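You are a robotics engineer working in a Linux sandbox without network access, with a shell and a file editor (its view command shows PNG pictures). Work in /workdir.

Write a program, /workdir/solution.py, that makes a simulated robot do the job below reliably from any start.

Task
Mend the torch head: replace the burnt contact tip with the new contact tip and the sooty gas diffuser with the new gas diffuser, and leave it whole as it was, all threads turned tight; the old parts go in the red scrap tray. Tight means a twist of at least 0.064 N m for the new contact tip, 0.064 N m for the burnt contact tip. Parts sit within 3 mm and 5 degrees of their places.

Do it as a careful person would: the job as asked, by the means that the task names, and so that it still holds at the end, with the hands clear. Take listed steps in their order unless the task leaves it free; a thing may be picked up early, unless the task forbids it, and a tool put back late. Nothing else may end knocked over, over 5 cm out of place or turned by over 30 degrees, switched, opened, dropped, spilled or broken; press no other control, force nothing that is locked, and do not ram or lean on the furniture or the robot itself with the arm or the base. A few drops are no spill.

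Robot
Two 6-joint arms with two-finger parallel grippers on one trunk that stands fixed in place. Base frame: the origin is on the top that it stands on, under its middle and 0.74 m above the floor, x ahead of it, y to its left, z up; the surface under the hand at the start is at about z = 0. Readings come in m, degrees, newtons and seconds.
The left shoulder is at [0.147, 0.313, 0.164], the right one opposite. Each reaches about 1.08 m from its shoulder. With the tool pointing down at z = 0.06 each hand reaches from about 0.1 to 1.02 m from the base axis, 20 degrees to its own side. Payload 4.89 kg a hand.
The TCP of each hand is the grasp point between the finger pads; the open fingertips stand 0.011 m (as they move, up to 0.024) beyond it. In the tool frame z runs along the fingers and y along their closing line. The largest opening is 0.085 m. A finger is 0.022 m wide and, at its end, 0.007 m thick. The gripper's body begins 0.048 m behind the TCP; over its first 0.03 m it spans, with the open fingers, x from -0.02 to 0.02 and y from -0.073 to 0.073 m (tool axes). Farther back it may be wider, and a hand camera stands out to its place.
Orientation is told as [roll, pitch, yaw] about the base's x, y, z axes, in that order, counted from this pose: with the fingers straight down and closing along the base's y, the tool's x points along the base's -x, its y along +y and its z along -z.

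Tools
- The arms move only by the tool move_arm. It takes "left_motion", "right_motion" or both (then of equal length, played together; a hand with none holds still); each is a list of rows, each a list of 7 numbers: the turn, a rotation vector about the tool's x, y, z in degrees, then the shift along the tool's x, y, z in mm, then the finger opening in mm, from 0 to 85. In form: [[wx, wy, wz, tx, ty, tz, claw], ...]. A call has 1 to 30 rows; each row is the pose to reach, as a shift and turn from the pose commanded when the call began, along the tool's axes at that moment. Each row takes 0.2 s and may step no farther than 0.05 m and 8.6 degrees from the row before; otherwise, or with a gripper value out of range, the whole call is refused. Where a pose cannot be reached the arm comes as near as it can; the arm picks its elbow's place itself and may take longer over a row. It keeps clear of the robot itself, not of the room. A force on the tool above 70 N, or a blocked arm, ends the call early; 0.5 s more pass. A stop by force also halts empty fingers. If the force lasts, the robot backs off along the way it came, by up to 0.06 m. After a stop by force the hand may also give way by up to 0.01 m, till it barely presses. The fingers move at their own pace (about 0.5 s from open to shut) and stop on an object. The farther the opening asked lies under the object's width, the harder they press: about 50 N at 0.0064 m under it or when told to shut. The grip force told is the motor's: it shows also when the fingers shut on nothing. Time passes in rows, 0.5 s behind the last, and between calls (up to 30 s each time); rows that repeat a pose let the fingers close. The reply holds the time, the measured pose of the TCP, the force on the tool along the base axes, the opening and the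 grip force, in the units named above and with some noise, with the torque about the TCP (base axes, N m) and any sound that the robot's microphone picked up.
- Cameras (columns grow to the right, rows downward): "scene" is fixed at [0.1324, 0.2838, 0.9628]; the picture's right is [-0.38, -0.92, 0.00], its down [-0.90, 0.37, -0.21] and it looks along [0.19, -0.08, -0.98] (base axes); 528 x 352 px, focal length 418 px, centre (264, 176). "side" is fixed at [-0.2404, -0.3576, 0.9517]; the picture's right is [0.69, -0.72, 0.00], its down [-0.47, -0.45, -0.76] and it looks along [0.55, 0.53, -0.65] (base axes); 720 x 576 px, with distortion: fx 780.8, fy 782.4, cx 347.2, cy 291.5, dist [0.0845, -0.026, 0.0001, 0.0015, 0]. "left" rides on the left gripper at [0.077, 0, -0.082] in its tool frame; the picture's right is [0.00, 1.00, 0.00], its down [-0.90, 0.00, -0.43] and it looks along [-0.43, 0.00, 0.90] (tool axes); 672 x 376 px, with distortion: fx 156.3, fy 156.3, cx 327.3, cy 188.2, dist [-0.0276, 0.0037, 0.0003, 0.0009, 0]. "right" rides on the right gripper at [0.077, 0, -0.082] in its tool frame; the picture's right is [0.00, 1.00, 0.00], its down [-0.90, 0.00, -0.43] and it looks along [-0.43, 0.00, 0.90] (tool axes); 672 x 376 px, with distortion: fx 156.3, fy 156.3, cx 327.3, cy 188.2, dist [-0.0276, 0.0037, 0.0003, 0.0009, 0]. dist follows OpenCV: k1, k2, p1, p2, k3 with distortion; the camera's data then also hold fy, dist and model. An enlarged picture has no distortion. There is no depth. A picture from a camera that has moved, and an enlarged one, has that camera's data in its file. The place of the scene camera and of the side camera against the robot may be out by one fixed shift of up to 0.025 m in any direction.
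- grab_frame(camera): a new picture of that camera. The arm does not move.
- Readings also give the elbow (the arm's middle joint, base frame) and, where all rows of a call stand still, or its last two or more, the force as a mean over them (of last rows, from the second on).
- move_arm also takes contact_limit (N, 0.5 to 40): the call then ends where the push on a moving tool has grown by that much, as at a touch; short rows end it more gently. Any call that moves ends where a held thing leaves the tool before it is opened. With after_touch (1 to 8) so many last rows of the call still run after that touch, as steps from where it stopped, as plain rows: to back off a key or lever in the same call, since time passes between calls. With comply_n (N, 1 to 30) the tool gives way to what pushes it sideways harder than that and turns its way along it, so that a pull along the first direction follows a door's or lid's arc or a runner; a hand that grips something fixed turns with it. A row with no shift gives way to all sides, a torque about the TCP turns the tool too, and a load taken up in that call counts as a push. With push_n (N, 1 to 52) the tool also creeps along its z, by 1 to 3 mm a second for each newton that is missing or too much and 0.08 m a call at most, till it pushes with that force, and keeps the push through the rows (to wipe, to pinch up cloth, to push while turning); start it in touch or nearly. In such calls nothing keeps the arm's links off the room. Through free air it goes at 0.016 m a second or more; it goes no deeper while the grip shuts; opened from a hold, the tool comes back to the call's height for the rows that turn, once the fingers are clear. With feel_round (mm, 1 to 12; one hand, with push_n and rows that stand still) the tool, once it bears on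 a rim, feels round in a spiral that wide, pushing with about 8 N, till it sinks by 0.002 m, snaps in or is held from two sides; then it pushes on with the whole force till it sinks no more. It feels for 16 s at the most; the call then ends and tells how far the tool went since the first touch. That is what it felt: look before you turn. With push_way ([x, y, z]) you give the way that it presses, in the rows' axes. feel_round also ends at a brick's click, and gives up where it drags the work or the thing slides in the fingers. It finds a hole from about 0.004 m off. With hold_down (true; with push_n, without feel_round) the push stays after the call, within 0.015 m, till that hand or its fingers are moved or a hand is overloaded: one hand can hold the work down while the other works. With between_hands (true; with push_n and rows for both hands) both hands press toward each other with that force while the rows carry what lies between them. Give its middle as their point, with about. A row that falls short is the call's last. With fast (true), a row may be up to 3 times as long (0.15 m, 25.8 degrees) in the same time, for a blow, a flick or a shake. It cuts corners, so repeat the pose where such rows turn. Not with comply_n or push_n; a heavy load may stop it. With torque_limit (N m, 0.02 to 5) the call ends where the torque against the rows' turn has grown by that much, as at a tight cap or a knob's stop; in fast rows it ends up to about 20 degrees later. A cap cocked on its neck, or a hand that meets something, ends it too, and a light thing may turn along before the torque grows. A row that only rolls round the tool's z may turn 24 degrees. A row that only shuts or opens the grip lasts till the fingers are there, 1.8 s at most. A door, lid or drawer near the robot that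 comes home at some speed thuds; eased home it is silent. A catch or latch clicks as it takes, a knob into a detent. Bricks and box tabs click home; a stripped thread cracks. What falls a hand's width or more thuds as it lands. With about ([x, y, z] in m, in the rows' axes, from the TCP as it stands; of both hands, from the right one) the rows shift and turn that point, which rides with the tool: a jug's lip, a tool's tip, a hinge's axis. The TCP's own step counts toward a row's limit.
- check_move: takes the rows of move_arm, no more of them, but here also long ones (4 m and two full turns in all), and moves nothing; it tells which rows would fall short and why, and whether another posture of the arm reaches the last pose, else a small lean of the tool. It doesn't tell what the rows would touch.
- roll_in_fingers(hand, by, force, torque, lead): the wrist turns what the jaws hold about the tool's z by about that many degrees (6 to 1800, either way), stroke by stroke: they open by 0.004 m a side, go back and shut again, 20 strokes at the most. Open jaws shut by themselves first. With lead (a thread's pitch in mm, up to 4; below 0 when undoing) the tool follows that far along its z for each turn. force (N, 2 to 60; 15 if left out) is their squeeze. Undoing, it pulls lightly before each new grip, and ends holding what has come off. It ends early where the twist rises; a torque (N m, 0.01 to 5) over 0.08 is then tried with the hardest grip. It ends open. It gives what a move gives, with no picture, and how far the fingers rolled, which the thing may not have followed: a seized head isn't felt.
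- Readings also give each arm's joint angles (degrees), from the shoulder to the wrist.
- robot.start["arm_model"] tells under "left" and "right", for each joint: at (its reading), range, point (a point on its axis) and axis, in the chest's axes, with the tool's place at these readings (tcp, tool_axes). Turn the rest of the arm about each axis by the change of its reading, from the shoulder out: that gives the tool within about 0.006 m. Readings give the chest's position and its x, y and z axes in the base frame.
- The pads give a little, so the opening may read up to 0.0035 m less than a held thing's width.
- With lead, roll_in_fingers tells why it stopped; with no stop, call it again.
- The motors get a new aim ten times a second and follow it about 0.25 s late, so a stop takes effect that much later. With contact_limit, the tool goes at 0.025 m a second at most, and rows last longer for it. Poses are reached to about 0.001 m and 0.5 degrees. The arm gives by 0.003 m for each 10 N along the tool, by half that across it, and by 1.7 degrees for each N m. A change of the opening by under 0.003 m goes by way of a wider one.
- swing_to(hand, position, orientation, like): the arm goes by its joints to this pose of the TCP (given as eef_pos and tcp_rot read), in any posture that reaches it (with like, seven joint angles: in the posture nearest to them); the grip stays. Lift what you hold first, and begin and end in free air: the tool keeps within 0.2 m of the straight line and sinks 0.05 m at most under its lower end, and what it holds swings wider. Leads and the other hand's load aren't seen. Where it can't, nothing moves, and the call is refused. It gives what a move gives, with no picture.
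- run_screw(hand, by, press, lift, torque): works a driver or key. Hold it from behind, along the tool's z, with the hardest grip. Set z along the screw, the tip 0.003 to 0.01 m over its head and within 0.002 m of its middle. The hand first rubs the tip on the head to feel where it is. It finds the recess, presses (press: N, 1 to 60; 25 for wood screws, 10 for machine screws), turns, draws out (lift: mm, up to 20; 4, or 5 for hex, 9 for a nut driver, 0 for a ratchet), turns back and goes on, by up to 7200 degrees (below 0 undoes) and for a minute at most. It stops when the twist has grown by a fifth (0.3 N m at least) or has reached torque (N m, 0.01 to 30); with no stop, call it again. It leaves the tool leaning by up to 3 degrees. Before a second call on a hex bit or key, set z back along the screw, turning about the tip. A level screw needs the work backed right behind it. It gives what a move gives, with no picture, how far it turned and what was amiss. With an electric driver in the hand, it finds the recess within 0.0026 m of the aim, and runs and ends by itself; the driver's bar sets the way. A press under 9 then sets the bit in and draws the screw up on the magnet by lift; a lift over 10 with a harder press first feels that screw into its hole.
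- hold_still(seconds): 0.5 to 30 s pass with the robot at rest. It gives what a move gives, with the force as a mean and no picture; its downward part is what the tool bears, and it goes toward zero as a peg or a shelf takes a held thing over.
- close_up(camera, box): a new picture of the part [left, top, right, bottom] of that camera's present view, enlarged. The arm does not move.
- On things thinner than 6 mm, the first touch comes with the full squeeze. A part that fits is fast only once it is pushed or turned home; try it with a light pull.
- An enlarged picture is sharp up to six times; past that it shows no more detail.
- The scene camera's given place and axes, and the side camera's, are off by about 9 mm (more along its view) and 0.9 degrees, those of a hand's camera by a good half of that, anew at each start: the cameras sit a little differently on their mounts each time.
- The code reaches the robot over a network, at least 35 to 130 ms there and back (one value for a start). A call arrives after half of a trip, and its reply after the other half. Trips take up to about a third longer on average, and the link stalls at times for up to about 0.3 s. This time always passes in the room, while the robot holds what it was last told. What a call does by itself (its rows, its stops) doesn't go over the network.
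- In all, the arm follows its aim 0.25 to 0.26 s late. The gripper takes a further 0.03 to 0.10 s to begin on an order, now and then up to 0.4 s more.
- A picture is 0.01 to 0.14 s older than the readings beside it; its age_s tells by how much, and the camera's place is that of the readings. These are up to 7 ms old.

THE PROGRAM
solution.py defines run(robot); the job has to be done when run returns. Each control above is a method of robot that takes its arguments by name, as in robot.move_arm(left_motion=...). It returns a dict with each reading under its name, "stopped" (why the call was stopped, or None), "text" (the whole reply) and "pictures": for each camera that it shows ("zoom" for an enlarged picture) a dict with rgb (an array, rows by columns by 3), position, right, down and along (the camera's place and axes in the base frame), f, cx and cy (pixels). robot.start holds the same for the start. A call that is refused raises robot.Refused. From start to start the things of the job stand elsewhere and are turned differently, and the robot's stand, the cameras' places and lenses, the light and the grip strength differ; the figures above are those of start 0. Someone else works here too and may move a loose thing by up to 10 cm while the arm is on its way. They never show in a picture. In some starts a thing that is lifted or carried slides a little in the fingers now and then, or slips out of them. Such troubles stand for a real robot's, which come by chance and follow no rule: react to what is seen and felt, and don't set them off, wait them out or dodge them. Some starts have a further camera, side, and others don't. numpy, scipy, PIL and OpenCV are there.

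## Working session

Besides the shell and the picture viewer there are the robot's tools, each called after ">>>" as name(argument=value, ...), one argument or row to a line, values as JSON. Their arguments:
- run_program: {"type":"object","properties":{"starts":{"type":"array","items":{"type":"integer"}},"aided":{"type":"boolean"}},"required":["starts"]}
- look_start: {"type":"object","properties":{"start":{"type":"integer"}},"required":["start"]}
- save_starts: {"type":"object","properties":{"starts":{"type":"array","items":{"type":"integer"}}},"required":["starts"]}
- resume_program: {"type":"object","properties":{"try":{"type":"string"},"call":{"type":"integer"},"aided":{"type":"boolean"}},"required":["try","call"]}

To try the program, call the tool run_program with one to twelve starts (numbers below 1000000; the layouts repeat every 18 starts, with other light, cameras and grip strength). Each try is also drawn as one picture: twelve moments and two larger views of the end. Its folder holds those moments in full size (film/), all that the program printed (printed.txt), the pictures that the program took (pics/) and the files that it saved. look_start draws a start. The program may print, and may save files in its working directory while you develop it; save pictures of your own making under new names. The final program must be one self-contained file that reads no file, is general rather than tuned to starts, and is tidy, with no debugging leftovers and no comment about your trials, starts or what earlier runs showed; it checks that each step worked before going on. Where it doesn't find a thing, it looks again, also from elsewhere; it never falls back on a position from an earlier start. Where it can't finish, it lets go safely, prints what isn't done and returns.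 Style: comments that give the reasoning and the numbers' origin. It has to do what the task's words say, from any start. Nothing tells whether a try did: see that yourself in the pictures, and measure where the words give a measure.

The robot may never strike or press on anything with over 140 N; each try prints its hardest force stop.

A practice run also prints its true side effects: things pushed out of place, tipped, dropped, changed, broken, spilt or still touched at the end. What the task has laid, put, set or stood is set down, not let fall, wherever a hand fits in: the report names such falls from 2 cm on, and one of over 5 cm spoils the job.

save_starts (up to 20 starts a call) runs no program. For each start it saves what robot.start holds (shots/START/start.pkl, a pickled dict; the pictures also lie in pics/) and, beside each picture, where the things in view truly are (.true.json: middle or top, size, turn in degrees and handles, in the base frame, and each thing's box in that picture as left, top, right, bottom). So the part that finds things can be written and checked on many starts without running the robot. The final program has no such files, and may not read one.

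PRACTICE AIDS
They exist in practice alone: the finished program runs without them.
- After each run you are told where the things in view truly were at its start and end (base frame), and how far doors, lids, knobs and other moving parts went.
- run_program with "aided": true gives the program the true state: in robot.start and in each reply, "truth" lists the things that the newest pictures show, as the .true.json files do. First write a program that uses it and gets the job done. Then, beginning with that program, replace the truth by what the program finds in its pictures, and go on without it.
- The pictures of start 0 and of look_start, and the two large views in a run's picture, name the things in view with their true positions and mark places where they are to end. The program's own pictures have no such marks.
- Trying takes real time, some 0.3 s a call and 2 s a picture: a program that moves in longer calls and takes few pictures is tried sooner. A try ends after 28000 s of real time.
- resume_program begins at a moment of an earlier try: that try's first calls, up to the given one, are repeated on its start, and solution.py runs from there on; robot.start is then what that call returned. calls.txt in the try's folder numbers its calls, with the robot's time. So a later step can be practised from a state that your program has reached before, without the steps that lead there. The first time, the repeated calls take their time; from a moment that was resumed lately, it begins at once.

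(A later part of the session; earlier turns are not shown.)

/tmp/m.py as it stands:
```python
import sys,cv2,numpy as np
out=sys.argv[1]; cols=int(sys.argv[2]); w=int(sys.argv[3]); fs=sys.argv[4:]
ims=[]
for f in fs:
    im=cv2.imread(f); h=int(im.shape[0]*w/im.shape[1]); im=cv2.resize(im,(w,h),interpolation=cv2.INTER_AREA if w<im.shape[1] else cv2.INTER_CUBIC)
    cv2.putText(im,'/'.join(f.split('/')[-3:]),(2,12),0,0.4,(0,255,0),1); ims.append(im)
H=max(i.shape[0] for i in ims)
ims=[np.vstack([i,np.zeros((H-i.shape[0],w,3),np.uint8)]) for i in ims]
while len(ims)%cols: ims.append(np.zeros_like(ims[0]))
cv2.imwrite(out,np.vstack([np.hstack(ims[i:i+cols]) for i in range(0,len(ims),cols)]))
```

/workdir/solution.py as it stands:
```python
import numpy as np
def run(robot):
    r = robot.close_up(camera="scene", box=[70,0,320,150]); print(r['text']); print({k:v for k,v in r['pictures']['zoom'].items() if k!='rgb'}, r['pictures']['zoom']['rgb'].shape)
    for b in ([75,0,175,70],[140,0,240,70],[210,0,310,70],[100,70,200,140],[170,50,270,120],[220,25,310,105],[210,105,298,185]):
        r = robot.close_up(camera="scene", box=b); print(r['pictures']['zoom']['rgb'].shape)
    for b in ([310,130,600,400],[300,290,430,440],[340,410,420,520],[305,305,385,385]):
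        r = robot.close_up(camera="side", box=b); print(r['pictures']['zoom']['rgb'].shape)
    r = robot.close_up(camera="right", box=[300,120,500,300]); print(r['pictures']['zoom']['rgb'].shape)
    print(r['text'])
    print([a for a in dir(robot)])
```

View /tmp/v/a.png

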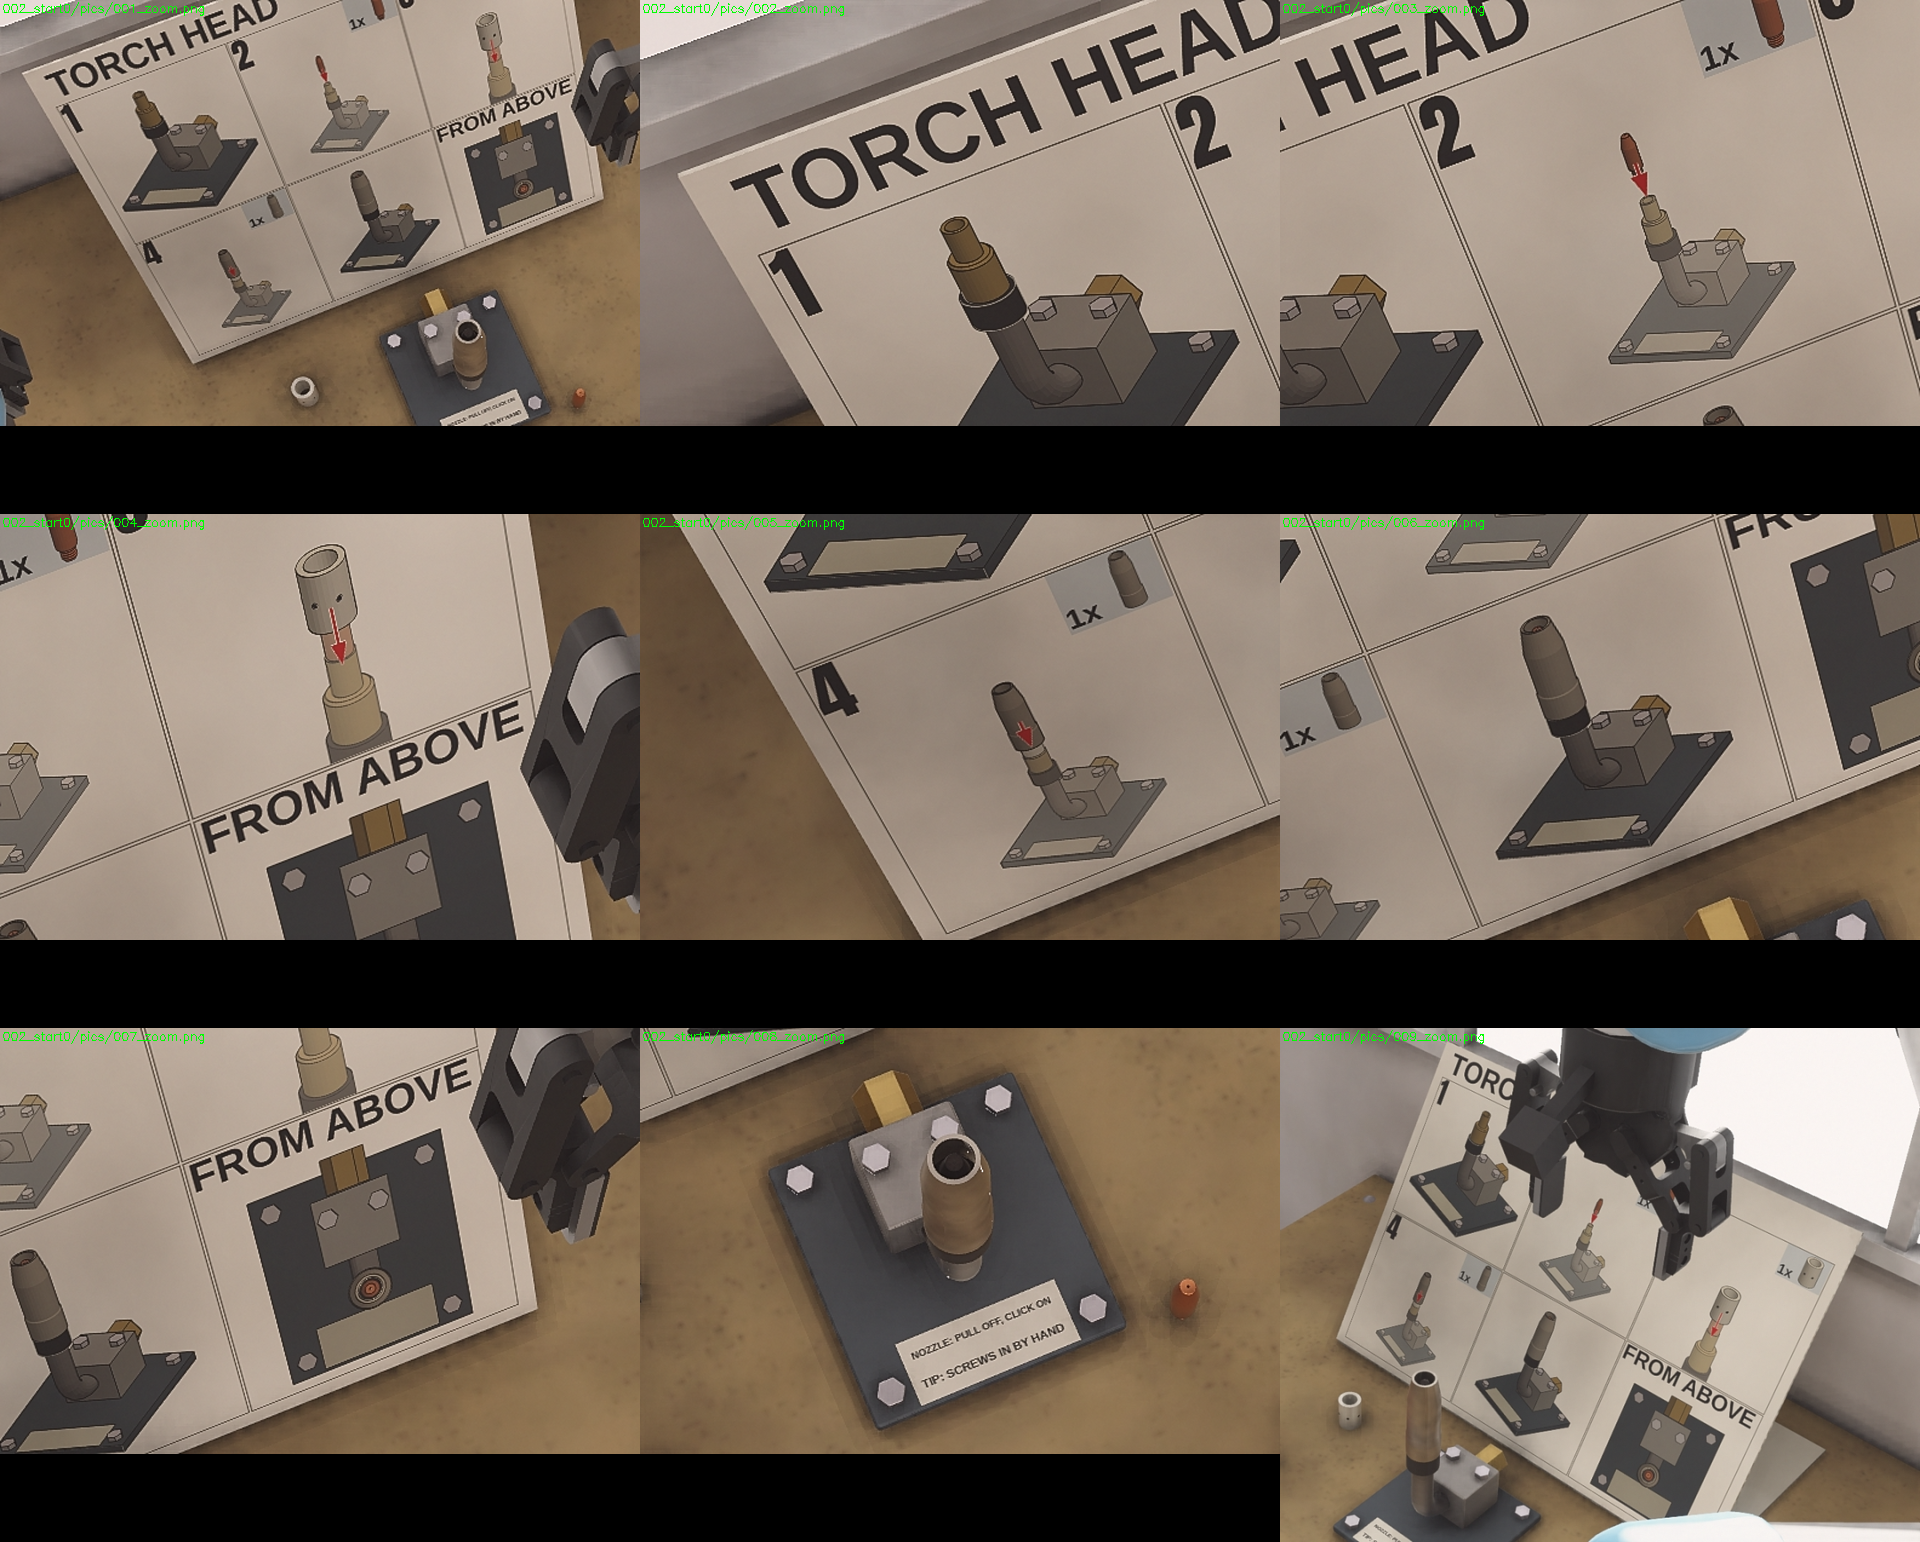

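View /tmp/v/b.png

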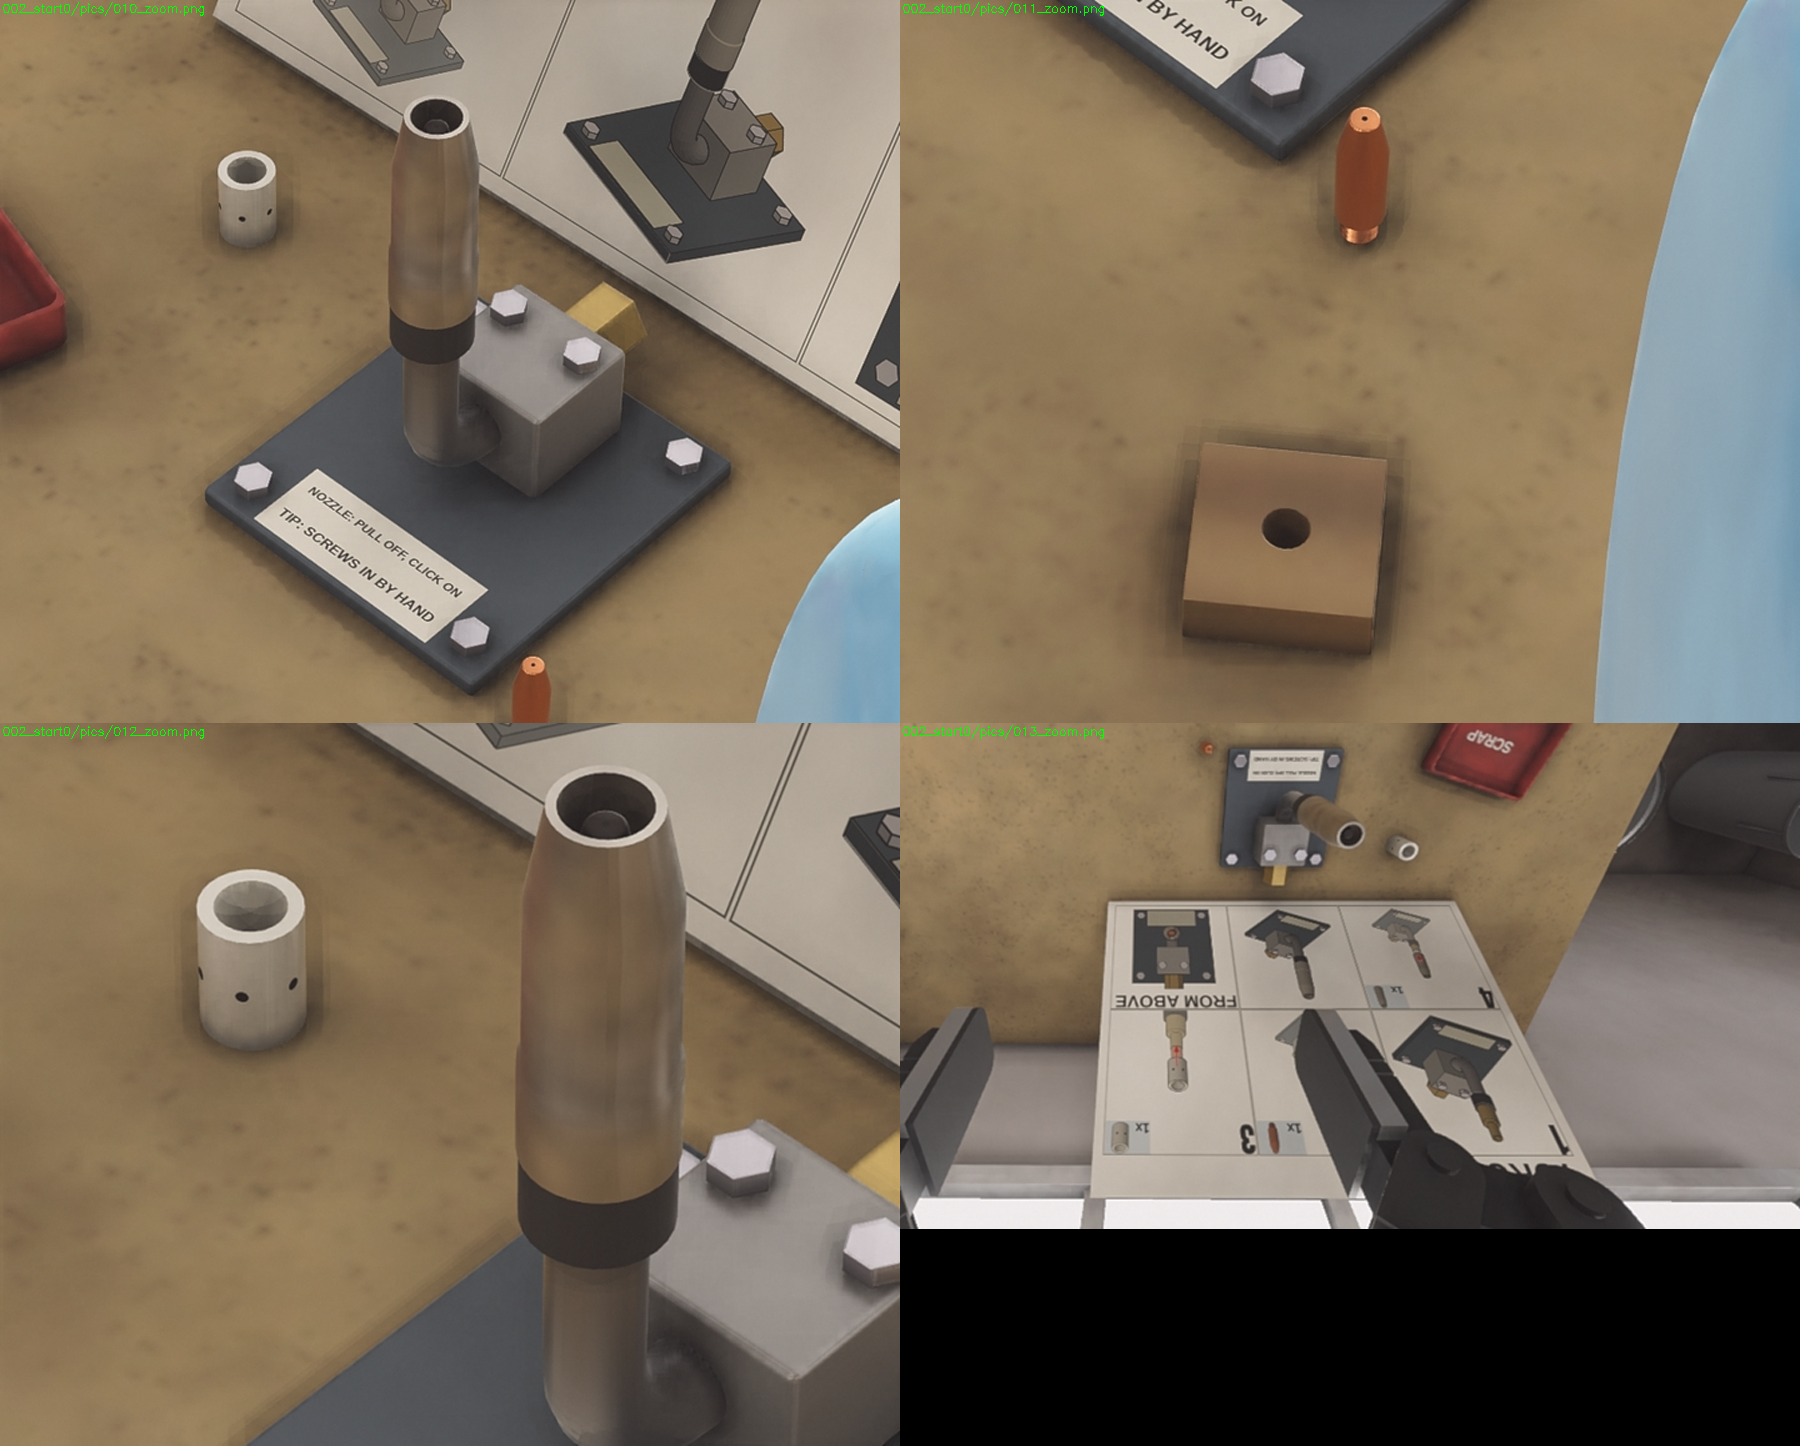

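```bash
cd /workdir; mkdir -p dev; cat > dev/base.py <<'E'
import numpy as np, cv2, pickle, time
from scipy.spatial.transform import Rotation as Rot
np.set_printoptions(precision=4, suppress=True, linewidth=160)
DOWN = np.diag([-1.0, 1.0, -1.0])
def rpy2R(rpy): return Rot.from_euler('xyz', rpy, degrees=True).as_matrix() @ DOWN
def yawR(y): return rpy2R([0,0,y])
class Arm:
    def __init__(s, robot, side):
        s.robot=robot; s.side=side; s.take(robot.start); s.claw=min(85,s.r[side+'_opening']*1000); s.sync()
    def take(s, r):
        s.r=r; s.p=np.array(r[s.side+'_eef_pos']); s.R=rpy2R(r[s.side+'_tcp_rot']); s.F=np.array(r[s.side+'_contact_force']); s.T=np.array(r[s.side+'_torque']); s.op=r[s.side+'_opening']*1000
        return r
    def sync(s): s.cp=s.p.copy(); s.cR=s.R.copy()
    def log(s, tag):
        r=s.r; print(f"{tag} t={r['time']} p={s.p*1000} rot={r[s.side+'_tcp_rot']} F={s.F} T={s.T} op={s.op:.1f} g={r[s.side+'_grip_force']} stop={r['stopped']}")
        ex=[l for l in r['text'].split('\n') if not l.startswith(('time','left_','right_','chest'))]
        if ex: print('    ',ex)
    def rows(s,p,R,claw,step=0.04,astep=8,hold=0):
        d=s.cR.T@(p-s.cp); w=Rot.from_matrix(s.cR.T@R).as_rotvec(degrees=True)
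        n=int(max(1,np.ceil(np.linalg.norm(d)/step),np.ceil(np.linalg.norm(w)/astep)))
        rows=[[*map(float,w*k/n),*map(float,d*1000*k/n),float(claw)] for k in range(1,n+1)]
        return rows+[rows[-1]]*hold
    def go(s,p=None,R=None,claw=None,step=0.04,astep=8,hold=0,tag='go',**kw):
        p=s.cp if p is None else np.array(p,float); R=s.cR if R is None else R
        if claw is not None: s.claw=claw
        rows=s.rows(p,R,s.claw,step,astep,hold)
        r=s.take(s.robot.move_arm(**{s.side+'_motion':rows},**kw))
        if r['stopped'] or 'push_n' in kw or 'comply_n' in kw: s.sync()
        else: s.cp=p.copy(); s.cR=R.copy()
        s.log(tag); return r
def truth(r,name):
    T=r['truth']
    if isinstance(T,dict): T=T['things']
    for t in T:
        if t['name']==name and 'centre' in t: return t
E
cat > dev/e1.py <<'E'
def run(robot):
    L=Arm(robot,'left'); A=Arm(robot,'right')
    print(robot.start['truth'])
    n=np.array(truth(robot.start,'shroud nozzle')['centre'])
    t0=time.time()
    r=L.go([0.35,0.70,0.40]); print(r.keys(), r['pictures'].keys(), time.time()-t0)
    print(r['text'])
    A.go([n[0],n[1],0.30],yawR(0))
    A.go([n[0],n[1],0.22],yawR(0))
    robot.grab_frame(camera='right')
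    robot.close_up(camera='right',box=[271,150,383,213])
    A.go(hold=2)
    A.go([n[0],n[1],0.155],yawR(0),claw=45)
    A.go(claw=27,hold=2)
    A.go(claw=20,hold=2)
    robot.grab_frame(camera='right')
    for k in range(1,16):
        A.go([n[0],n[1],0.155+0.001*k],yawR(0),hold=1,tag='pull')
    A.go([n[0],n[1],0.26],yawR(0),step=0.01)
    robot.grab_frame(camera='right')
    r=robot.close_up(camera='side',box=[305,285,425,405])
    print(r['truth'])
    r=robot.close_up(camera='right',box=[215,100,439,226])
    print(r['truth'])
E
cat dev/base.py dev/e1.py > solution.py
```

```text
(no output)
```

>>> run_program(
  starts=[0],
  aided=true,
)

```text
start 0: the program ran to its end; ended at 28 s after 29 calls; force stops 0; side effects: big nozzle is still touched; picture: runs/003_start0/film.png
truly, at the start (base frame, m): new gas diffuser middle [0.444, 0.336, 0.014], turned 4.0 degrees; new contact tip middle [0.338, 0.11, 0.02], turned 30.0 degrees; shroud nozzle middle [0.385, 0.195, 0.143], turned -90.0 degrees; red scrap tray top [0.333, 0.404, 0.004], turned -107.0 degrees; red scrap tray middle [0.333, 0.404, 0.011], turned -107.0 degrees; wooden tip block middle [0.261, 0.062, 0.007], turned -53.0 degrees; torch leaflet middle [0.61, 0.214, 0.133], turned -90.0 degrees
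truly, at the end (base frame, m): new gas diffuser middle [0.444, 0.336, 0.014], turned 4.0 degrees; new contact tip middle [0.338, 0.11, 0.02], turned 30.0 degrees; shroud nozzle middle [0.385, 0.195, 0.245], turned -90.0 degrees; burnt contact tip middle [0.385, 0.195, 0.157], turned -90.0 degrees; sooty gas diffuser middle [0.385, 0.195, 0.141], turned -90.0 degrees; red scrap tray top [0.333, 0.404, 0.004], turned -107.0 degrees; torch leaflet middle [0.61, 0.214, 0.133], turned -90.0 degrees; wooden tip block middle [0.261, 0.062, 0.007], turned -53.0 degrees; red scrap tray middle [0.333, 0.404, 0.011], turned -107.0 degrees
: 'new gas diffuser', 'centre': [0.444, 0.336, 0.014], 'size': [0.02, 0.02, 0.028], 'yaw': 4.0, 'tilt': 0, 'foot_top_z': [0.0, 0.028]}, {'name': 'new contact tip', 'centre': [0.338, 0.11, 0.02], 'size': [0.012, 0.012, 0.04], 'yaw': 30.0, 'tilt': 0, 'foot_top_z': [0.0, 0.04]}, {'name': 'shroud nozzle', 'centre': [0.385, 0.195, 0.245], 'size': [0.027, 0.027, 0.076], 'yaw': -90.0, 'tilt': 0, 'foot_top_z': [0.207, 0.283]}, {'name': 'burnt contact tip', 'centre': [0.385, 0.195, 0.157], 'size': [0.012, 0.012, 0.04], 'yaw': -90.0, 'tilt': 0, 'foot_top_z': [0.137, 0.177]}, {'name': 'sooty gas diffuser', 'centre': [0.385, 0.195, 0.141], 'size': [0.02, 0.02, 0.028], 'yaw': -90.0, 'tilt': 0, 'foot_top_z': [0.127, 0.155]}, {'name': 'red scrap tray', 'top': [0.333, 0.404, 0.004], 'size': [0.1, 0.08], 'yaw': -107.0}, {'name': 'torch leaflet', 'centre': [0.61, 0.214, 0.133], 'size': [0.42, 0.193, 0.265], 'yaw': -90.0, 'tilt': 0, 'foot_top_z': [0.0, 0.265]}, {'name': 'wooden tip block', 'centre': [0.261, 0.062, 0.007], 'size': [0.04, 0.04, 0.014], 'yaw': -53.0, 'tilt': 0, 'foot_top_z': [0.0, 0.014]}, {'name': 'red scrap tray', 'centre': [0.333, 0.404, 0.011],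 'size': [0.11, 0.09, 0.022], 'yaw': -107.0, 'tilt': 0, 'foot_top_z': [0.0, 0.022]}]
[{'name': 'new gas diffuser', 'centre': [0.444, 0.336, 0.014], 'size': [0.02, 0.02, 0.028], 'yaw': 4.0, 'tilt': 0, 'foot_top_z': [0.0, 0.028]}, {'name': 'new contact tip', 'centre': [0.338, 0.11, 0.02], 'size': [0.012, 0.012, 0.04], 'yaw': 30.0, 'tilt': 0, 'foot_top_z': [0.0, 0.04]}, {'name': 'shroud nozzle', 'centre': [0.385, 0.195, 0.245], 'size': [0.027, 0.027, 0.076], 'yaw': -90.0, 'tilt': 0, 'foot_top_z': [0.207, 0.283]}, {'name': 'burnt contact tip', 'centre': [0.385, 0.195, 0.157], 'size': [0.012, 0.012, 0.04], 'yaw': -90.0, 'tilt': 0, 'foot_top_z': [0.137, 0.177]}, {'name': 'sooty gas diffuser', 'centre': [0.385, 0.195, 0.141], 'size': [0.02, 0.02, 0.028], 'yaw': -90.0, 'tilt': 0, 'foot_top_z': [0.127, 0.155]}, {'name': 'red scrap tray', 'top': [0.333, 0.404, 0.004], 'size': [0.1, 0.08], 'yaw': -107.0}, {'name': 'torch leaflet', 'centre': [0.61, 0.214, 0.133], 'size': [0.42, 0.193, 0.265], 'yaw': -90.0, 'tilt': 0, 'foot_top_z': [0.0, 0.265]}, {'name': 'wooden tip block', 'centre': [0.261, 0.062, 0.007], 'size': [0.04, 0.04, 0.014], 'yaw': -53.0, 'tilt': 0, 'foot_top_z': [0.0, 0.014]}, {'name': 'red scrap tray', 'centre': [0.333, 0.404, 0.011], 'size': [0.11, 0.09, 0.022], 'yaw': -107.0, 'tilt': 0, 'foot_top_z': [0.0, 0.022]}]
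```

```bash
cd /workdir; cut -c1-260 runs/003_start0/printed.txt | grep -v "^\[{" ; ls runs/003_start0/pics | grep png;  python3 /tmp/m.py /tmp/v/a.png 2 800 $(ls runs/003_start0/pics/*.png | grep -v 000_)
```

```text
go t=1.8 p=[347.7 700.9 400. ] rot=[-0.1, 0.0, 0.0] F=[ 0.7 -0.3  0.3] T=[-0.02  0.01  0.03] op=85.4 g=0.1 stop=None
     ["left joints allow a turn about the tool's z of: [110.0, -230.0]"]
dict_keys(['stopped', 'text', 'time', 'left_eef_pos', 'left_tcp_rot', 'left_contact_force', 'left_torque', 'left_opening', 'left_grip_force', 'left_joint angles', 'left_elbow', 'right_eef_pos', 'right_tcp_rot', 'right_contact_force', 'right_torque', 'right_ope
time: 1.8
left_eef_pos: [0.3477, 0.7009, 0.4]
left_tcp_rot: [-0.1, 0.0, 0.0]
left_contact_force: [0.7, -0.3, 0.3]
left_torque: [-0.02, 0.01, 0.03]
left_opening: 0.0854
left_grip_force: 0.1
left_joint angles: [-63.8, -14.6, 0.0, 94.7, 80.1, 89.9, -63.8]
left_elbow: [0.0181, 0.3239, 0.5738]
right_eef_pos: [0.3851, 0.0492, 0.3977]
right_tcp_rot: [0.0, 0.0, 0.0]
right_contact_force: [0.1, -0.3, 1.1]
right_torque: [-0.01, 0.01, -0.01]
right_opening: 0.0853
right_grip_force: 0.0
right_joint angles: [41.7, 9.0, 0.0, 72.7, 81.8, 90.0, 41.7]
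right_elbow: [0.1048, -0.3707, 0.5847]
left joints allow a turn about the tool's z of: [110.0, -230.0]
chest position: [-0.0001, 0.0002, 0.1638]
chest axes: [[1.0, 0.0001, 0.0], [-0.0001, 1.0, 0.0], [0.0, 0.0, 1.0]]
go t=3.4 p=[386.2 195.3 298.8] rot=[-0.2, 0.0, 0.0] F=[ 0.4 -0.7 -1. ] T=[0.02 0.01 0.03] op=85.3 g=0.0 stop=None
     ["right joints allow a turn about the tool's z of: [120.0, -220.0]"]
go t=4.3 p=[385.5 195.8 220.7] rot=[0.0, 0.0, 0.0] F=[-0.6 -0.6 -0.6] T=[ 0.03  0.01 -0.04] op=85.3 g=0.1 stop=None
     ["right joints allow a turn about the tool's z of: [120.0, -220.0]"]
go t=5.7 p=[385.6 195.7 220.8] rot=[0.0, 0.0, 0.0] F=[0. 0. 0.] T=[ 0.02 -0.03 -0.01] op=85.3 g=0.0 stop=None
     ["right joints allow a turn about the tool's z of: [120.0, -220.0]"]
go t=6.7 p=[385.1 196.2 154.3] rot=[0.0, 0.1, 0.0] F=[ 0.3 -0.4 -0.3] T=[ 0.   -0.02  0.  ] op=45.1 g=0.1 stop=None
     ["right joints allow a turn about the tool's z of: [120.0, -220.0]"]
go t=8.1 p=[385.2 195.5 154.7] rot=[-0.2, 0.0, 0.0] F=[-0.6 -2.6  0.6] T=[-0.08  0.01  0.05] op=27.5 g=1.9 stop=None
     ["right joints allow a turn about the tool's z of: [120.0, -220.0]"]
go t=9.4 p=[385.2 195.2 154.8] rot=[-0.1, 0.0, 0.0] F=[-1.4 -3.7  0.7] T=[-0.22  0.11  0.  ] op=27.3 g=46.6 stop=None
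     ["right joints allow a turn about the tool's z of: [120.0, -220.0]"]
pull t=10.5 p=[385.2 195.2 154.8] rot=[-0.1, 0.0, 0.0] F=[-0.8 -2.  -1.4] T=[-0.13  0.   -0.01] op=27.3 g=47.5 stop=None
     ["right joints allow a turn about the tool's z of: [120.0, -220.0]"]
pull t=11.5 p=[385.2 195.2 154.8] rot=[-0.1, 0.0, 0.0] F=[-0.7 -3.  -3.9] T=[-0.09  0.05  0.  ] op=27.3 g=47.6 stop=None
     ["right joints allow a turn about the tool's z of: [120.0, -220.0]"]
pull t=12.5 p=[385.2 195.1 154.8] rot=[0.0, -0.1, 0.0] F=[ 1.   0.  -8.3] T=[ 0.06 -0.02  0.01] op=27.3 g=47.3 stop=None
     ["right joints allow a turn about the tool's z of: [120.0, -220.0]"]
pull t=13.5 p=[385.1 195.  155.8] rot=[0.0, -0.1, 0.0] F=[ 0.   0.2 -9.1] T=[ 0.02  0.01 -0.02] op=27.3 g=47.3 stop=None
     ["right joints allow a turn about the tool's z of: [120.0, -220.0]"]
pull t=14.5 p=[385.2 195.1 156.6] rot=[0.0, -0.1, 0.0] F=[ 0.   0.9 -9.2] T=[0.   0.03 0.02] op=27.3 g=48.2 stop=None
     ["right joints allow a turn about the tool's z of: [120.0, -220.0]"]
pull t=15.4 p=[385.2 195.1 157.5] rot=[0.0, -0.1, 0.0] F=[  0.3   0.  -11.7] T=[0. 0. 0.] op=27.3 g=47.6 stop=None
     ["right joints allow a turn about the tool's z of: [120.0, -220.0]"]
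pull t=16.9 p=[385.6 194.9 163.3] rot=[0.3, -0.4, 0.0] F=[1.  2.1 1.4] T=[ 0.06 -0.08 -0.02] op=27.3 g=46.5 stop=None
     ["right joints allow a turn about the tool's z of: [120.0, -220.0]"]
pull t=17.9 p=[385.6 195.  163.3] rot=[0.2, -0.3, 0.0] F=[ 0.  -0.3  0.3] T=[ 0.06 -0.01  0.06] op=27.3 g=46.0 stop=None
     ["right joints allow a turn about the tool's z of: [120.0, -220.0]"]
pull t=18.9 p=[385.6 195.  163.3] rot=[0.2, -0.3, 0.0] F=[-0.7 -0.1 -2.5] T=[ 0.03 -0.04  0.  ] op=27.3 g=46.1 stop=None
     ["right joints allow a turn about the tool's z of: [120.0, -220.0]"]
pull t=19.9 p=[385.7 195.  163.3] rot=[0.2, -0.3, 0.0] F=[-0.1  0.3 -5.2] T=[ 0.03 -0.04  0.  ] op=27.3 g=46.1 stop=None
     ["right joints allow a turn about the tool's z of: [120.0, -220.0]"]
pull t=20.9 p=[385.5 195.1 163.3] rot=[0.1, -0.5, 0.0] F=[ 2.2 -0.3 -8.7] T=[ 0.05 -0.1   0.02] op=27.3 g=45.7 stop=None
     ["right joints allow a turn about the tool's z of: [120.0, -220.0]"]
pull t=21.9 p=[385.4 195.  163.7] rot=[0.1, -0.3, 0.0] F=[  1.2   0.6 -10. ] T=[ 0.02 -0.07  0.02] op=27.3 g=46.3 stop=None
     ["right joints allow a turn about the tool's z of: [120.0, -220.0]"]
pull t=22.8 p=[385.2 195.1 167.6] rot=[0.0, -0.5, 0.0] F=[ 2.3 -1.7 -3.3] T=[-0.12 -0.08  0.04] op=27.3 g=46.0 stop=None
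     ["right joints allow a turn about the tool's z of: [120.0, -220.0]"]
pull t=23.8 p=[385.3 195.1 168.4] rot=[0.0, -0.5, 0.0] F=[ 2.  -2.4 -3.6] T=[-0.11 -0.08  0.02] op=27.3 g=46.5 stop=None
     ["right joints allow a turn about the tool's z of: [120.0, -220.0]"]
pull t=24.8 p=[385.4 195.2 169.2] rot=[0.1, -0.3, 0.0] F=[ 0.9 -1.2 -3.4] T=[-0.04 -0.07  0.  ] op=27.3 g=46.3 stop=None
     ["right joints allow a turn about the tool's z of: [120.0, -220.0]"]
go t=27.4 p=[385.2 194.9 261. ] rot=[0.2, -0.3, 0.0] F=[ 0.6 -0.1 -0.5] T=[-0.02  0.01 -0.01] op=27.3 g=46.3 stop=None
     ["right joints allow a turn about the tool's z of: [120.0, -220.0]", 'heard: pop']
000_left.png
000_right.png
000_scene.png
000_side.png
004_right.png
005_zoom.png
011_right.png
031_right.png
032_zoom.png
033_zoom.png
```

View /tmp/v/a.png

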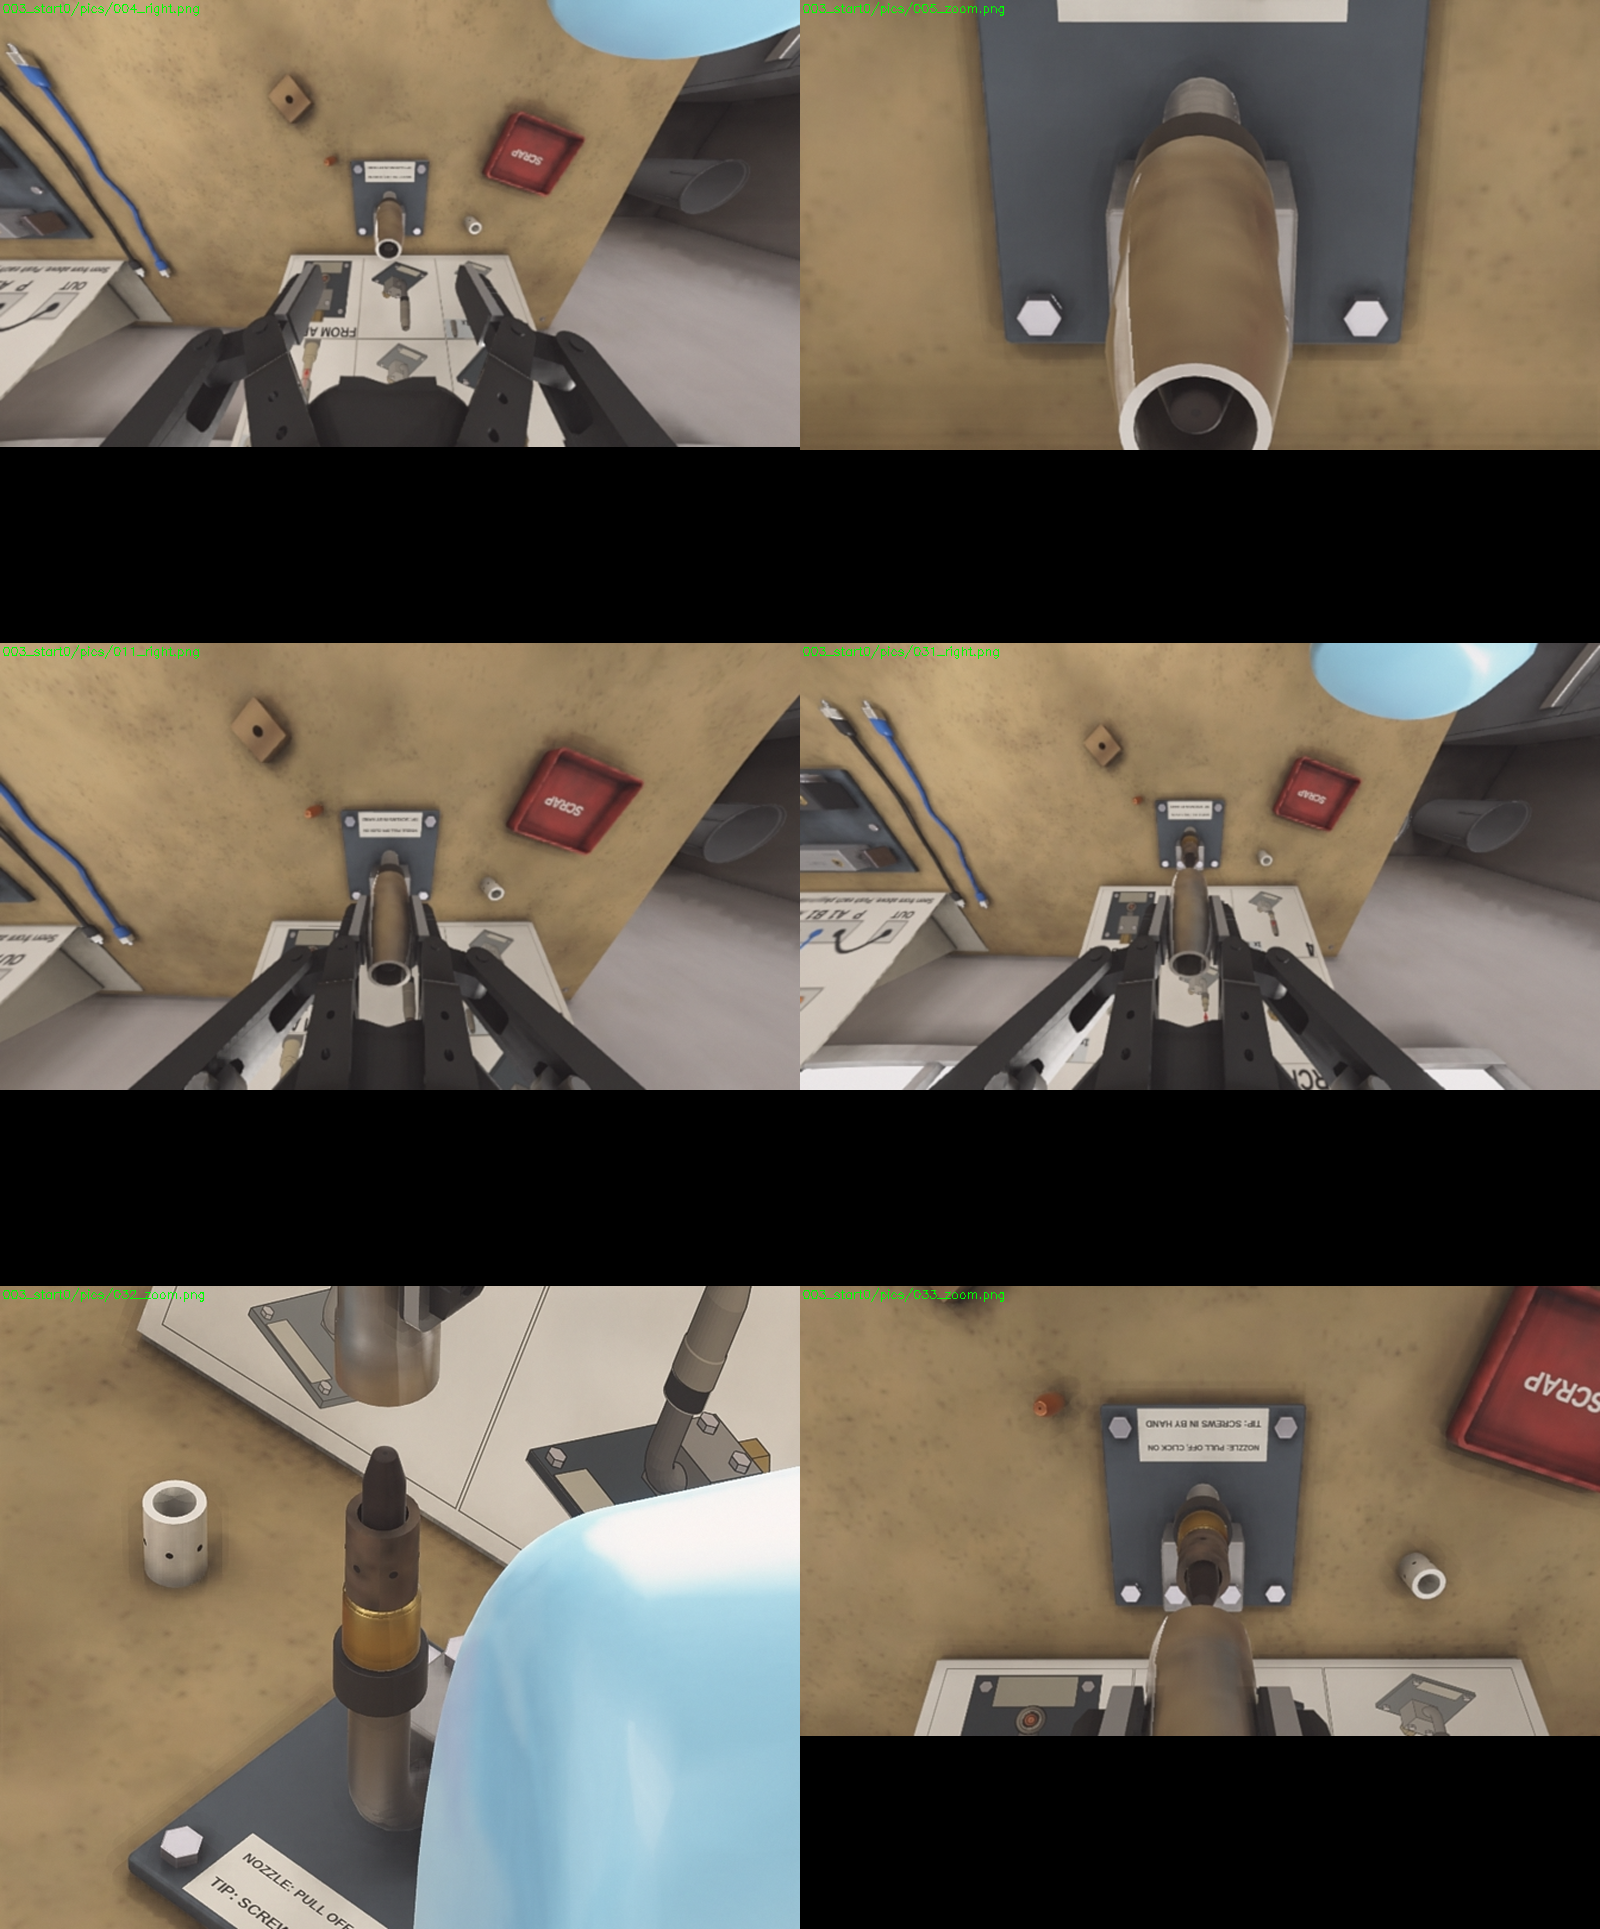

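```bash
cd /workdir; grep dict_keys runs/003_start0/printed.txt | cut -c250-; sed -i "s/if not l.startswith(('time','left_','right_','chest'))/if not l.startswith(('time','left_','right_','chest','left joints','right joints'))/" dev/base.py
cat > dev/e2.py <<'E'
def run(robot):
    L=Arm(robot,'left'); A=Arm(robot,'right')
    r=L.go([0.35,0.70,0.40])
    rng=np.random.default_rng(0)
    A.log=lambda tag:None
    def err(p,R): return np.r_[(A.p-p)*1000, Rot.from_matrix(A.R@R.T).as_rotvec(degrees=True)].round(2)
    for k in range(8):
        p=np.array([0.3,0.1,0.25])+rng.uniform(-1,1,3)*[0.1,0.15,0.03]; R=yawR(rng.uniform(-60,60))
        A.go(p,R); print(k,'first',err(p,R), A.r['time'])
        if k%2==0:
            A.go(hold=2); print('   hold',err(p,R))
        for j in range(5):
            e=p-A.p; eR=Rot.from_matrix(R@A.R.T).as_rotvec()
            g=1.0 if k<4 else 0.6
            A.go(A.cp+g*e,Rot.from_rotvec(g*eR).as_matrix()@A.cR); print('   corr',err(p,R),'cmd',((A.cp-p)*1000).round(2),A.r['time'])
        for j in range(3):
            p=p-[0,0,0.008]
            A.go(A.cp-[0,0,0.008],step=0.002); print('   down',err(p,R))
E
cat dev/base.py dev/e2.py > solution.py
```

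```text
 'right_opening', 'right_grip_force', 'right_joint angles', 'right_elbow', "left joints allow a turn about the tool's z of", 'chest position', 'chest axes', 'truth', 'pictures']) dict_keys([]) 1.9831712245941162
```

>>> run_program(
  starts=[0],
  aided=true,
)

```text
start 0: the program ran to its end; ended at 94 s after 77 calls; force stops 0; side effects: none; picture: runs/004_start0/film.png
truly, at the start (base frame, m): new gas diffuser middle [0.444, 0.336, 0.014], turned 4.0 degrees; new contact tip middle [0.338, 0.11, 0.02], turned 30.0 degrees; shroud nozzle middle [0.385, 0.195, 0.143], turned -90.0 degrees; red scrap tray top [0.333, 0.404, 0.004], turned -107.0 degrees; red scrap tray middle [0.333, 0.404, 0.011], turned -107.0 degrees; wooden tip block middle [0.261, 0.062, 0.007], turned -53.0 degrees; torch leaflet middle [0.61, 0.214, 0.133], turned -90.0 degrees
truly, at the end (base frame, m): new gas diffuser middle [0.444, 0.336, 0.014], turned 4.0 degrees; new contact tip middle [0.338, 0.11, 0.02], turned 30.0 degrees; shroud nozzle middle [0.385, 0.195, 0.143], turned -90.0 degrees; burnt contact tip middle [0.385, 0.195, 0.157], turned -90.0 degrees; red scrap tray top [0.333, 0.404, 0.004], turned -107.0 degrees; wooden tip block middle [0.261, 0.062, 0.007], turned -53.0 degrees; torch leaflet middle [0.61, 0.214, 0.133], turned -90.0 degrees; red scrap tray middle [0.333, 0.404, 0.011], turned -107.0 degrees
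2 -0.5 ] 44.2
   down [ 0.12 -0.18 -0.48 -0.06 -0.08  0.12]
   down [-0.08 -0.18 -0.08 -0.06 -0.08  0.12]
   down [-0.68  0.42  0.12 -0.06 -0.08  0.12]
4 first [ 0.16  1.66  1.72 -0.11 -0.08  0.18] 50.3
   hold [ 0.26  1.56  1.72  0.18 -0.13  0.08]
   corr [ 0.36 -0.34 -0.48  0.18 -0.13  0.08] cmd [-0.16 -0.94 -1.03] 52.2
   corr [ 0.06  0.16  0.02 -0.3   0.05  0.08] cmd [-0.38 -0.73 -0.74] 53.0
   corr [-0.14  0.06  0.12 -0.3   0.05  0.08] cmd [-0.42 -0.83 -0.75] 53.8
   corr [-0.64 -1.04 -0.28  0.18 -0.13 -0.42] cmd [-0.33 -0.87 -0.82] 54.6
   corr [-0.14  0.06 -0.08  0.18 -0.13  0.08] cmd [ 0.05 -0.24 -0.65] 55.4
   down [ 0.16 -0.44 -0.08  0.18 -0.13  0.08]
   down [-0.04 -1.14  0.12  0.18 -0.13  0.08]
   down [-0.04 -0.84  0.82  0.18 -0.13  0.08]
5 first [ 0.14 -0.28  2.76  0.13 -0.06  0.14] 62.0
   corr [ 0.54  0.12  0.66 -0.03  0.1   0.04] cmd [-0.08  0.17 -1.66] 62.8
   corr [ 0.34  0.12 -0.44 -0.03  0.1   0.04] cmd [-0.4   0.1  -2.06] 63.6
   corr [-0.46  0.32 -0.24 -0.03  0.1   0.04] cmd [-0.6   0.03 -1.79] 64.4
   corr [-0.46  0.32 -0.34 -0.03  0.1   0.04] cmd [-0.33 -0.16 -1.65] 65.2
   corr [ 0.54  0.12 -0.34 -0.03  0.1   0.04] cmd [-0.05 -0.35 -1.45] 66.0
   down [ 0.04 -0.28 -0.04 -0.03  0.1   0.04]
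   down [ 1.14 -0.78 -0.34 -0.03  0.1   0.04]
   down [ 0.44 -0.48 -1.24 -0.03  0.1   0.04]
6 first [ 1.02 -0.    2.37  0.    0.   -0.  ] 72.5
   hold [ 0.72 -0.    2.47  0.12 -0.19 -0.  ]
   corr [ 0.62 -0.    0.77  0.12 -0.19 -0.  ] cmd [-0.43  0.   -1.48] 74.5
   corr [-0.08  0.8  -0.43 -0.18  0.47 -0.  ] cmd [-0.81  0.   -1.94] 75.3
   corr [-0.18 -0.3  -0.13  0.2  -0.25 -0.1 ] cmd [-0.76 -0.47 -1.68] 76.1
   corr [-0.28 -0.4  -0.53 -0.36 -0.01 -0.1 ] cmd [-0.66 -0.29 -1.6 ] 76.8
   corr [-0.18 -0.6   0.47  0.38  0.23  0.  ] cmd [-0.49 -0.05 -1.28] 77.6
   down [-0.18 -0.1  -0.63  0.3   0.28  0.  ]
   down [ 0.22  0.4  -0.63  0.3   0.28  0.  ]
   down [ 0.22  0.5  -0.33  0.3   0.28  0.  ]
7 first [-0.01 -0.44  0.09 -0.14 -0.17 -0.27] 84.8
   corr [-0.01 -0.54  0.29 -0.05 -0.19 -0.07] cmd [ 0.01  0.26 -0.06] 85.5
   corr [ 0.59  0.36  0.29  0.07  0.29 -0.07] cmd [ 0.01  0.59 -0.23] 86.3
   corr [ 0.59  0.36  0.29  0.07  0.29 -0.07] cmd [-0.34  0.37 -0.41] 87.1
   corr [-0.91 -0.24 -0.61 -0.05 -0.19  0.43] cmd [-0.7   0.15 -0.58] 87.9
   corr [ 0.09  0.36 -0.41 -0.14 -0.17 -0.07] cmd [-0.15  0.29 -0.22] 88.7
   down [-0.71  0.76  0.89 -0.05 -0.19 -0.07]
   down [ 0.39  0.56  0.69 -0.05 -0.19 -0.07]
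   down [-0.51  0.76  0.49 -0.05 -0.19 -0.07]
```

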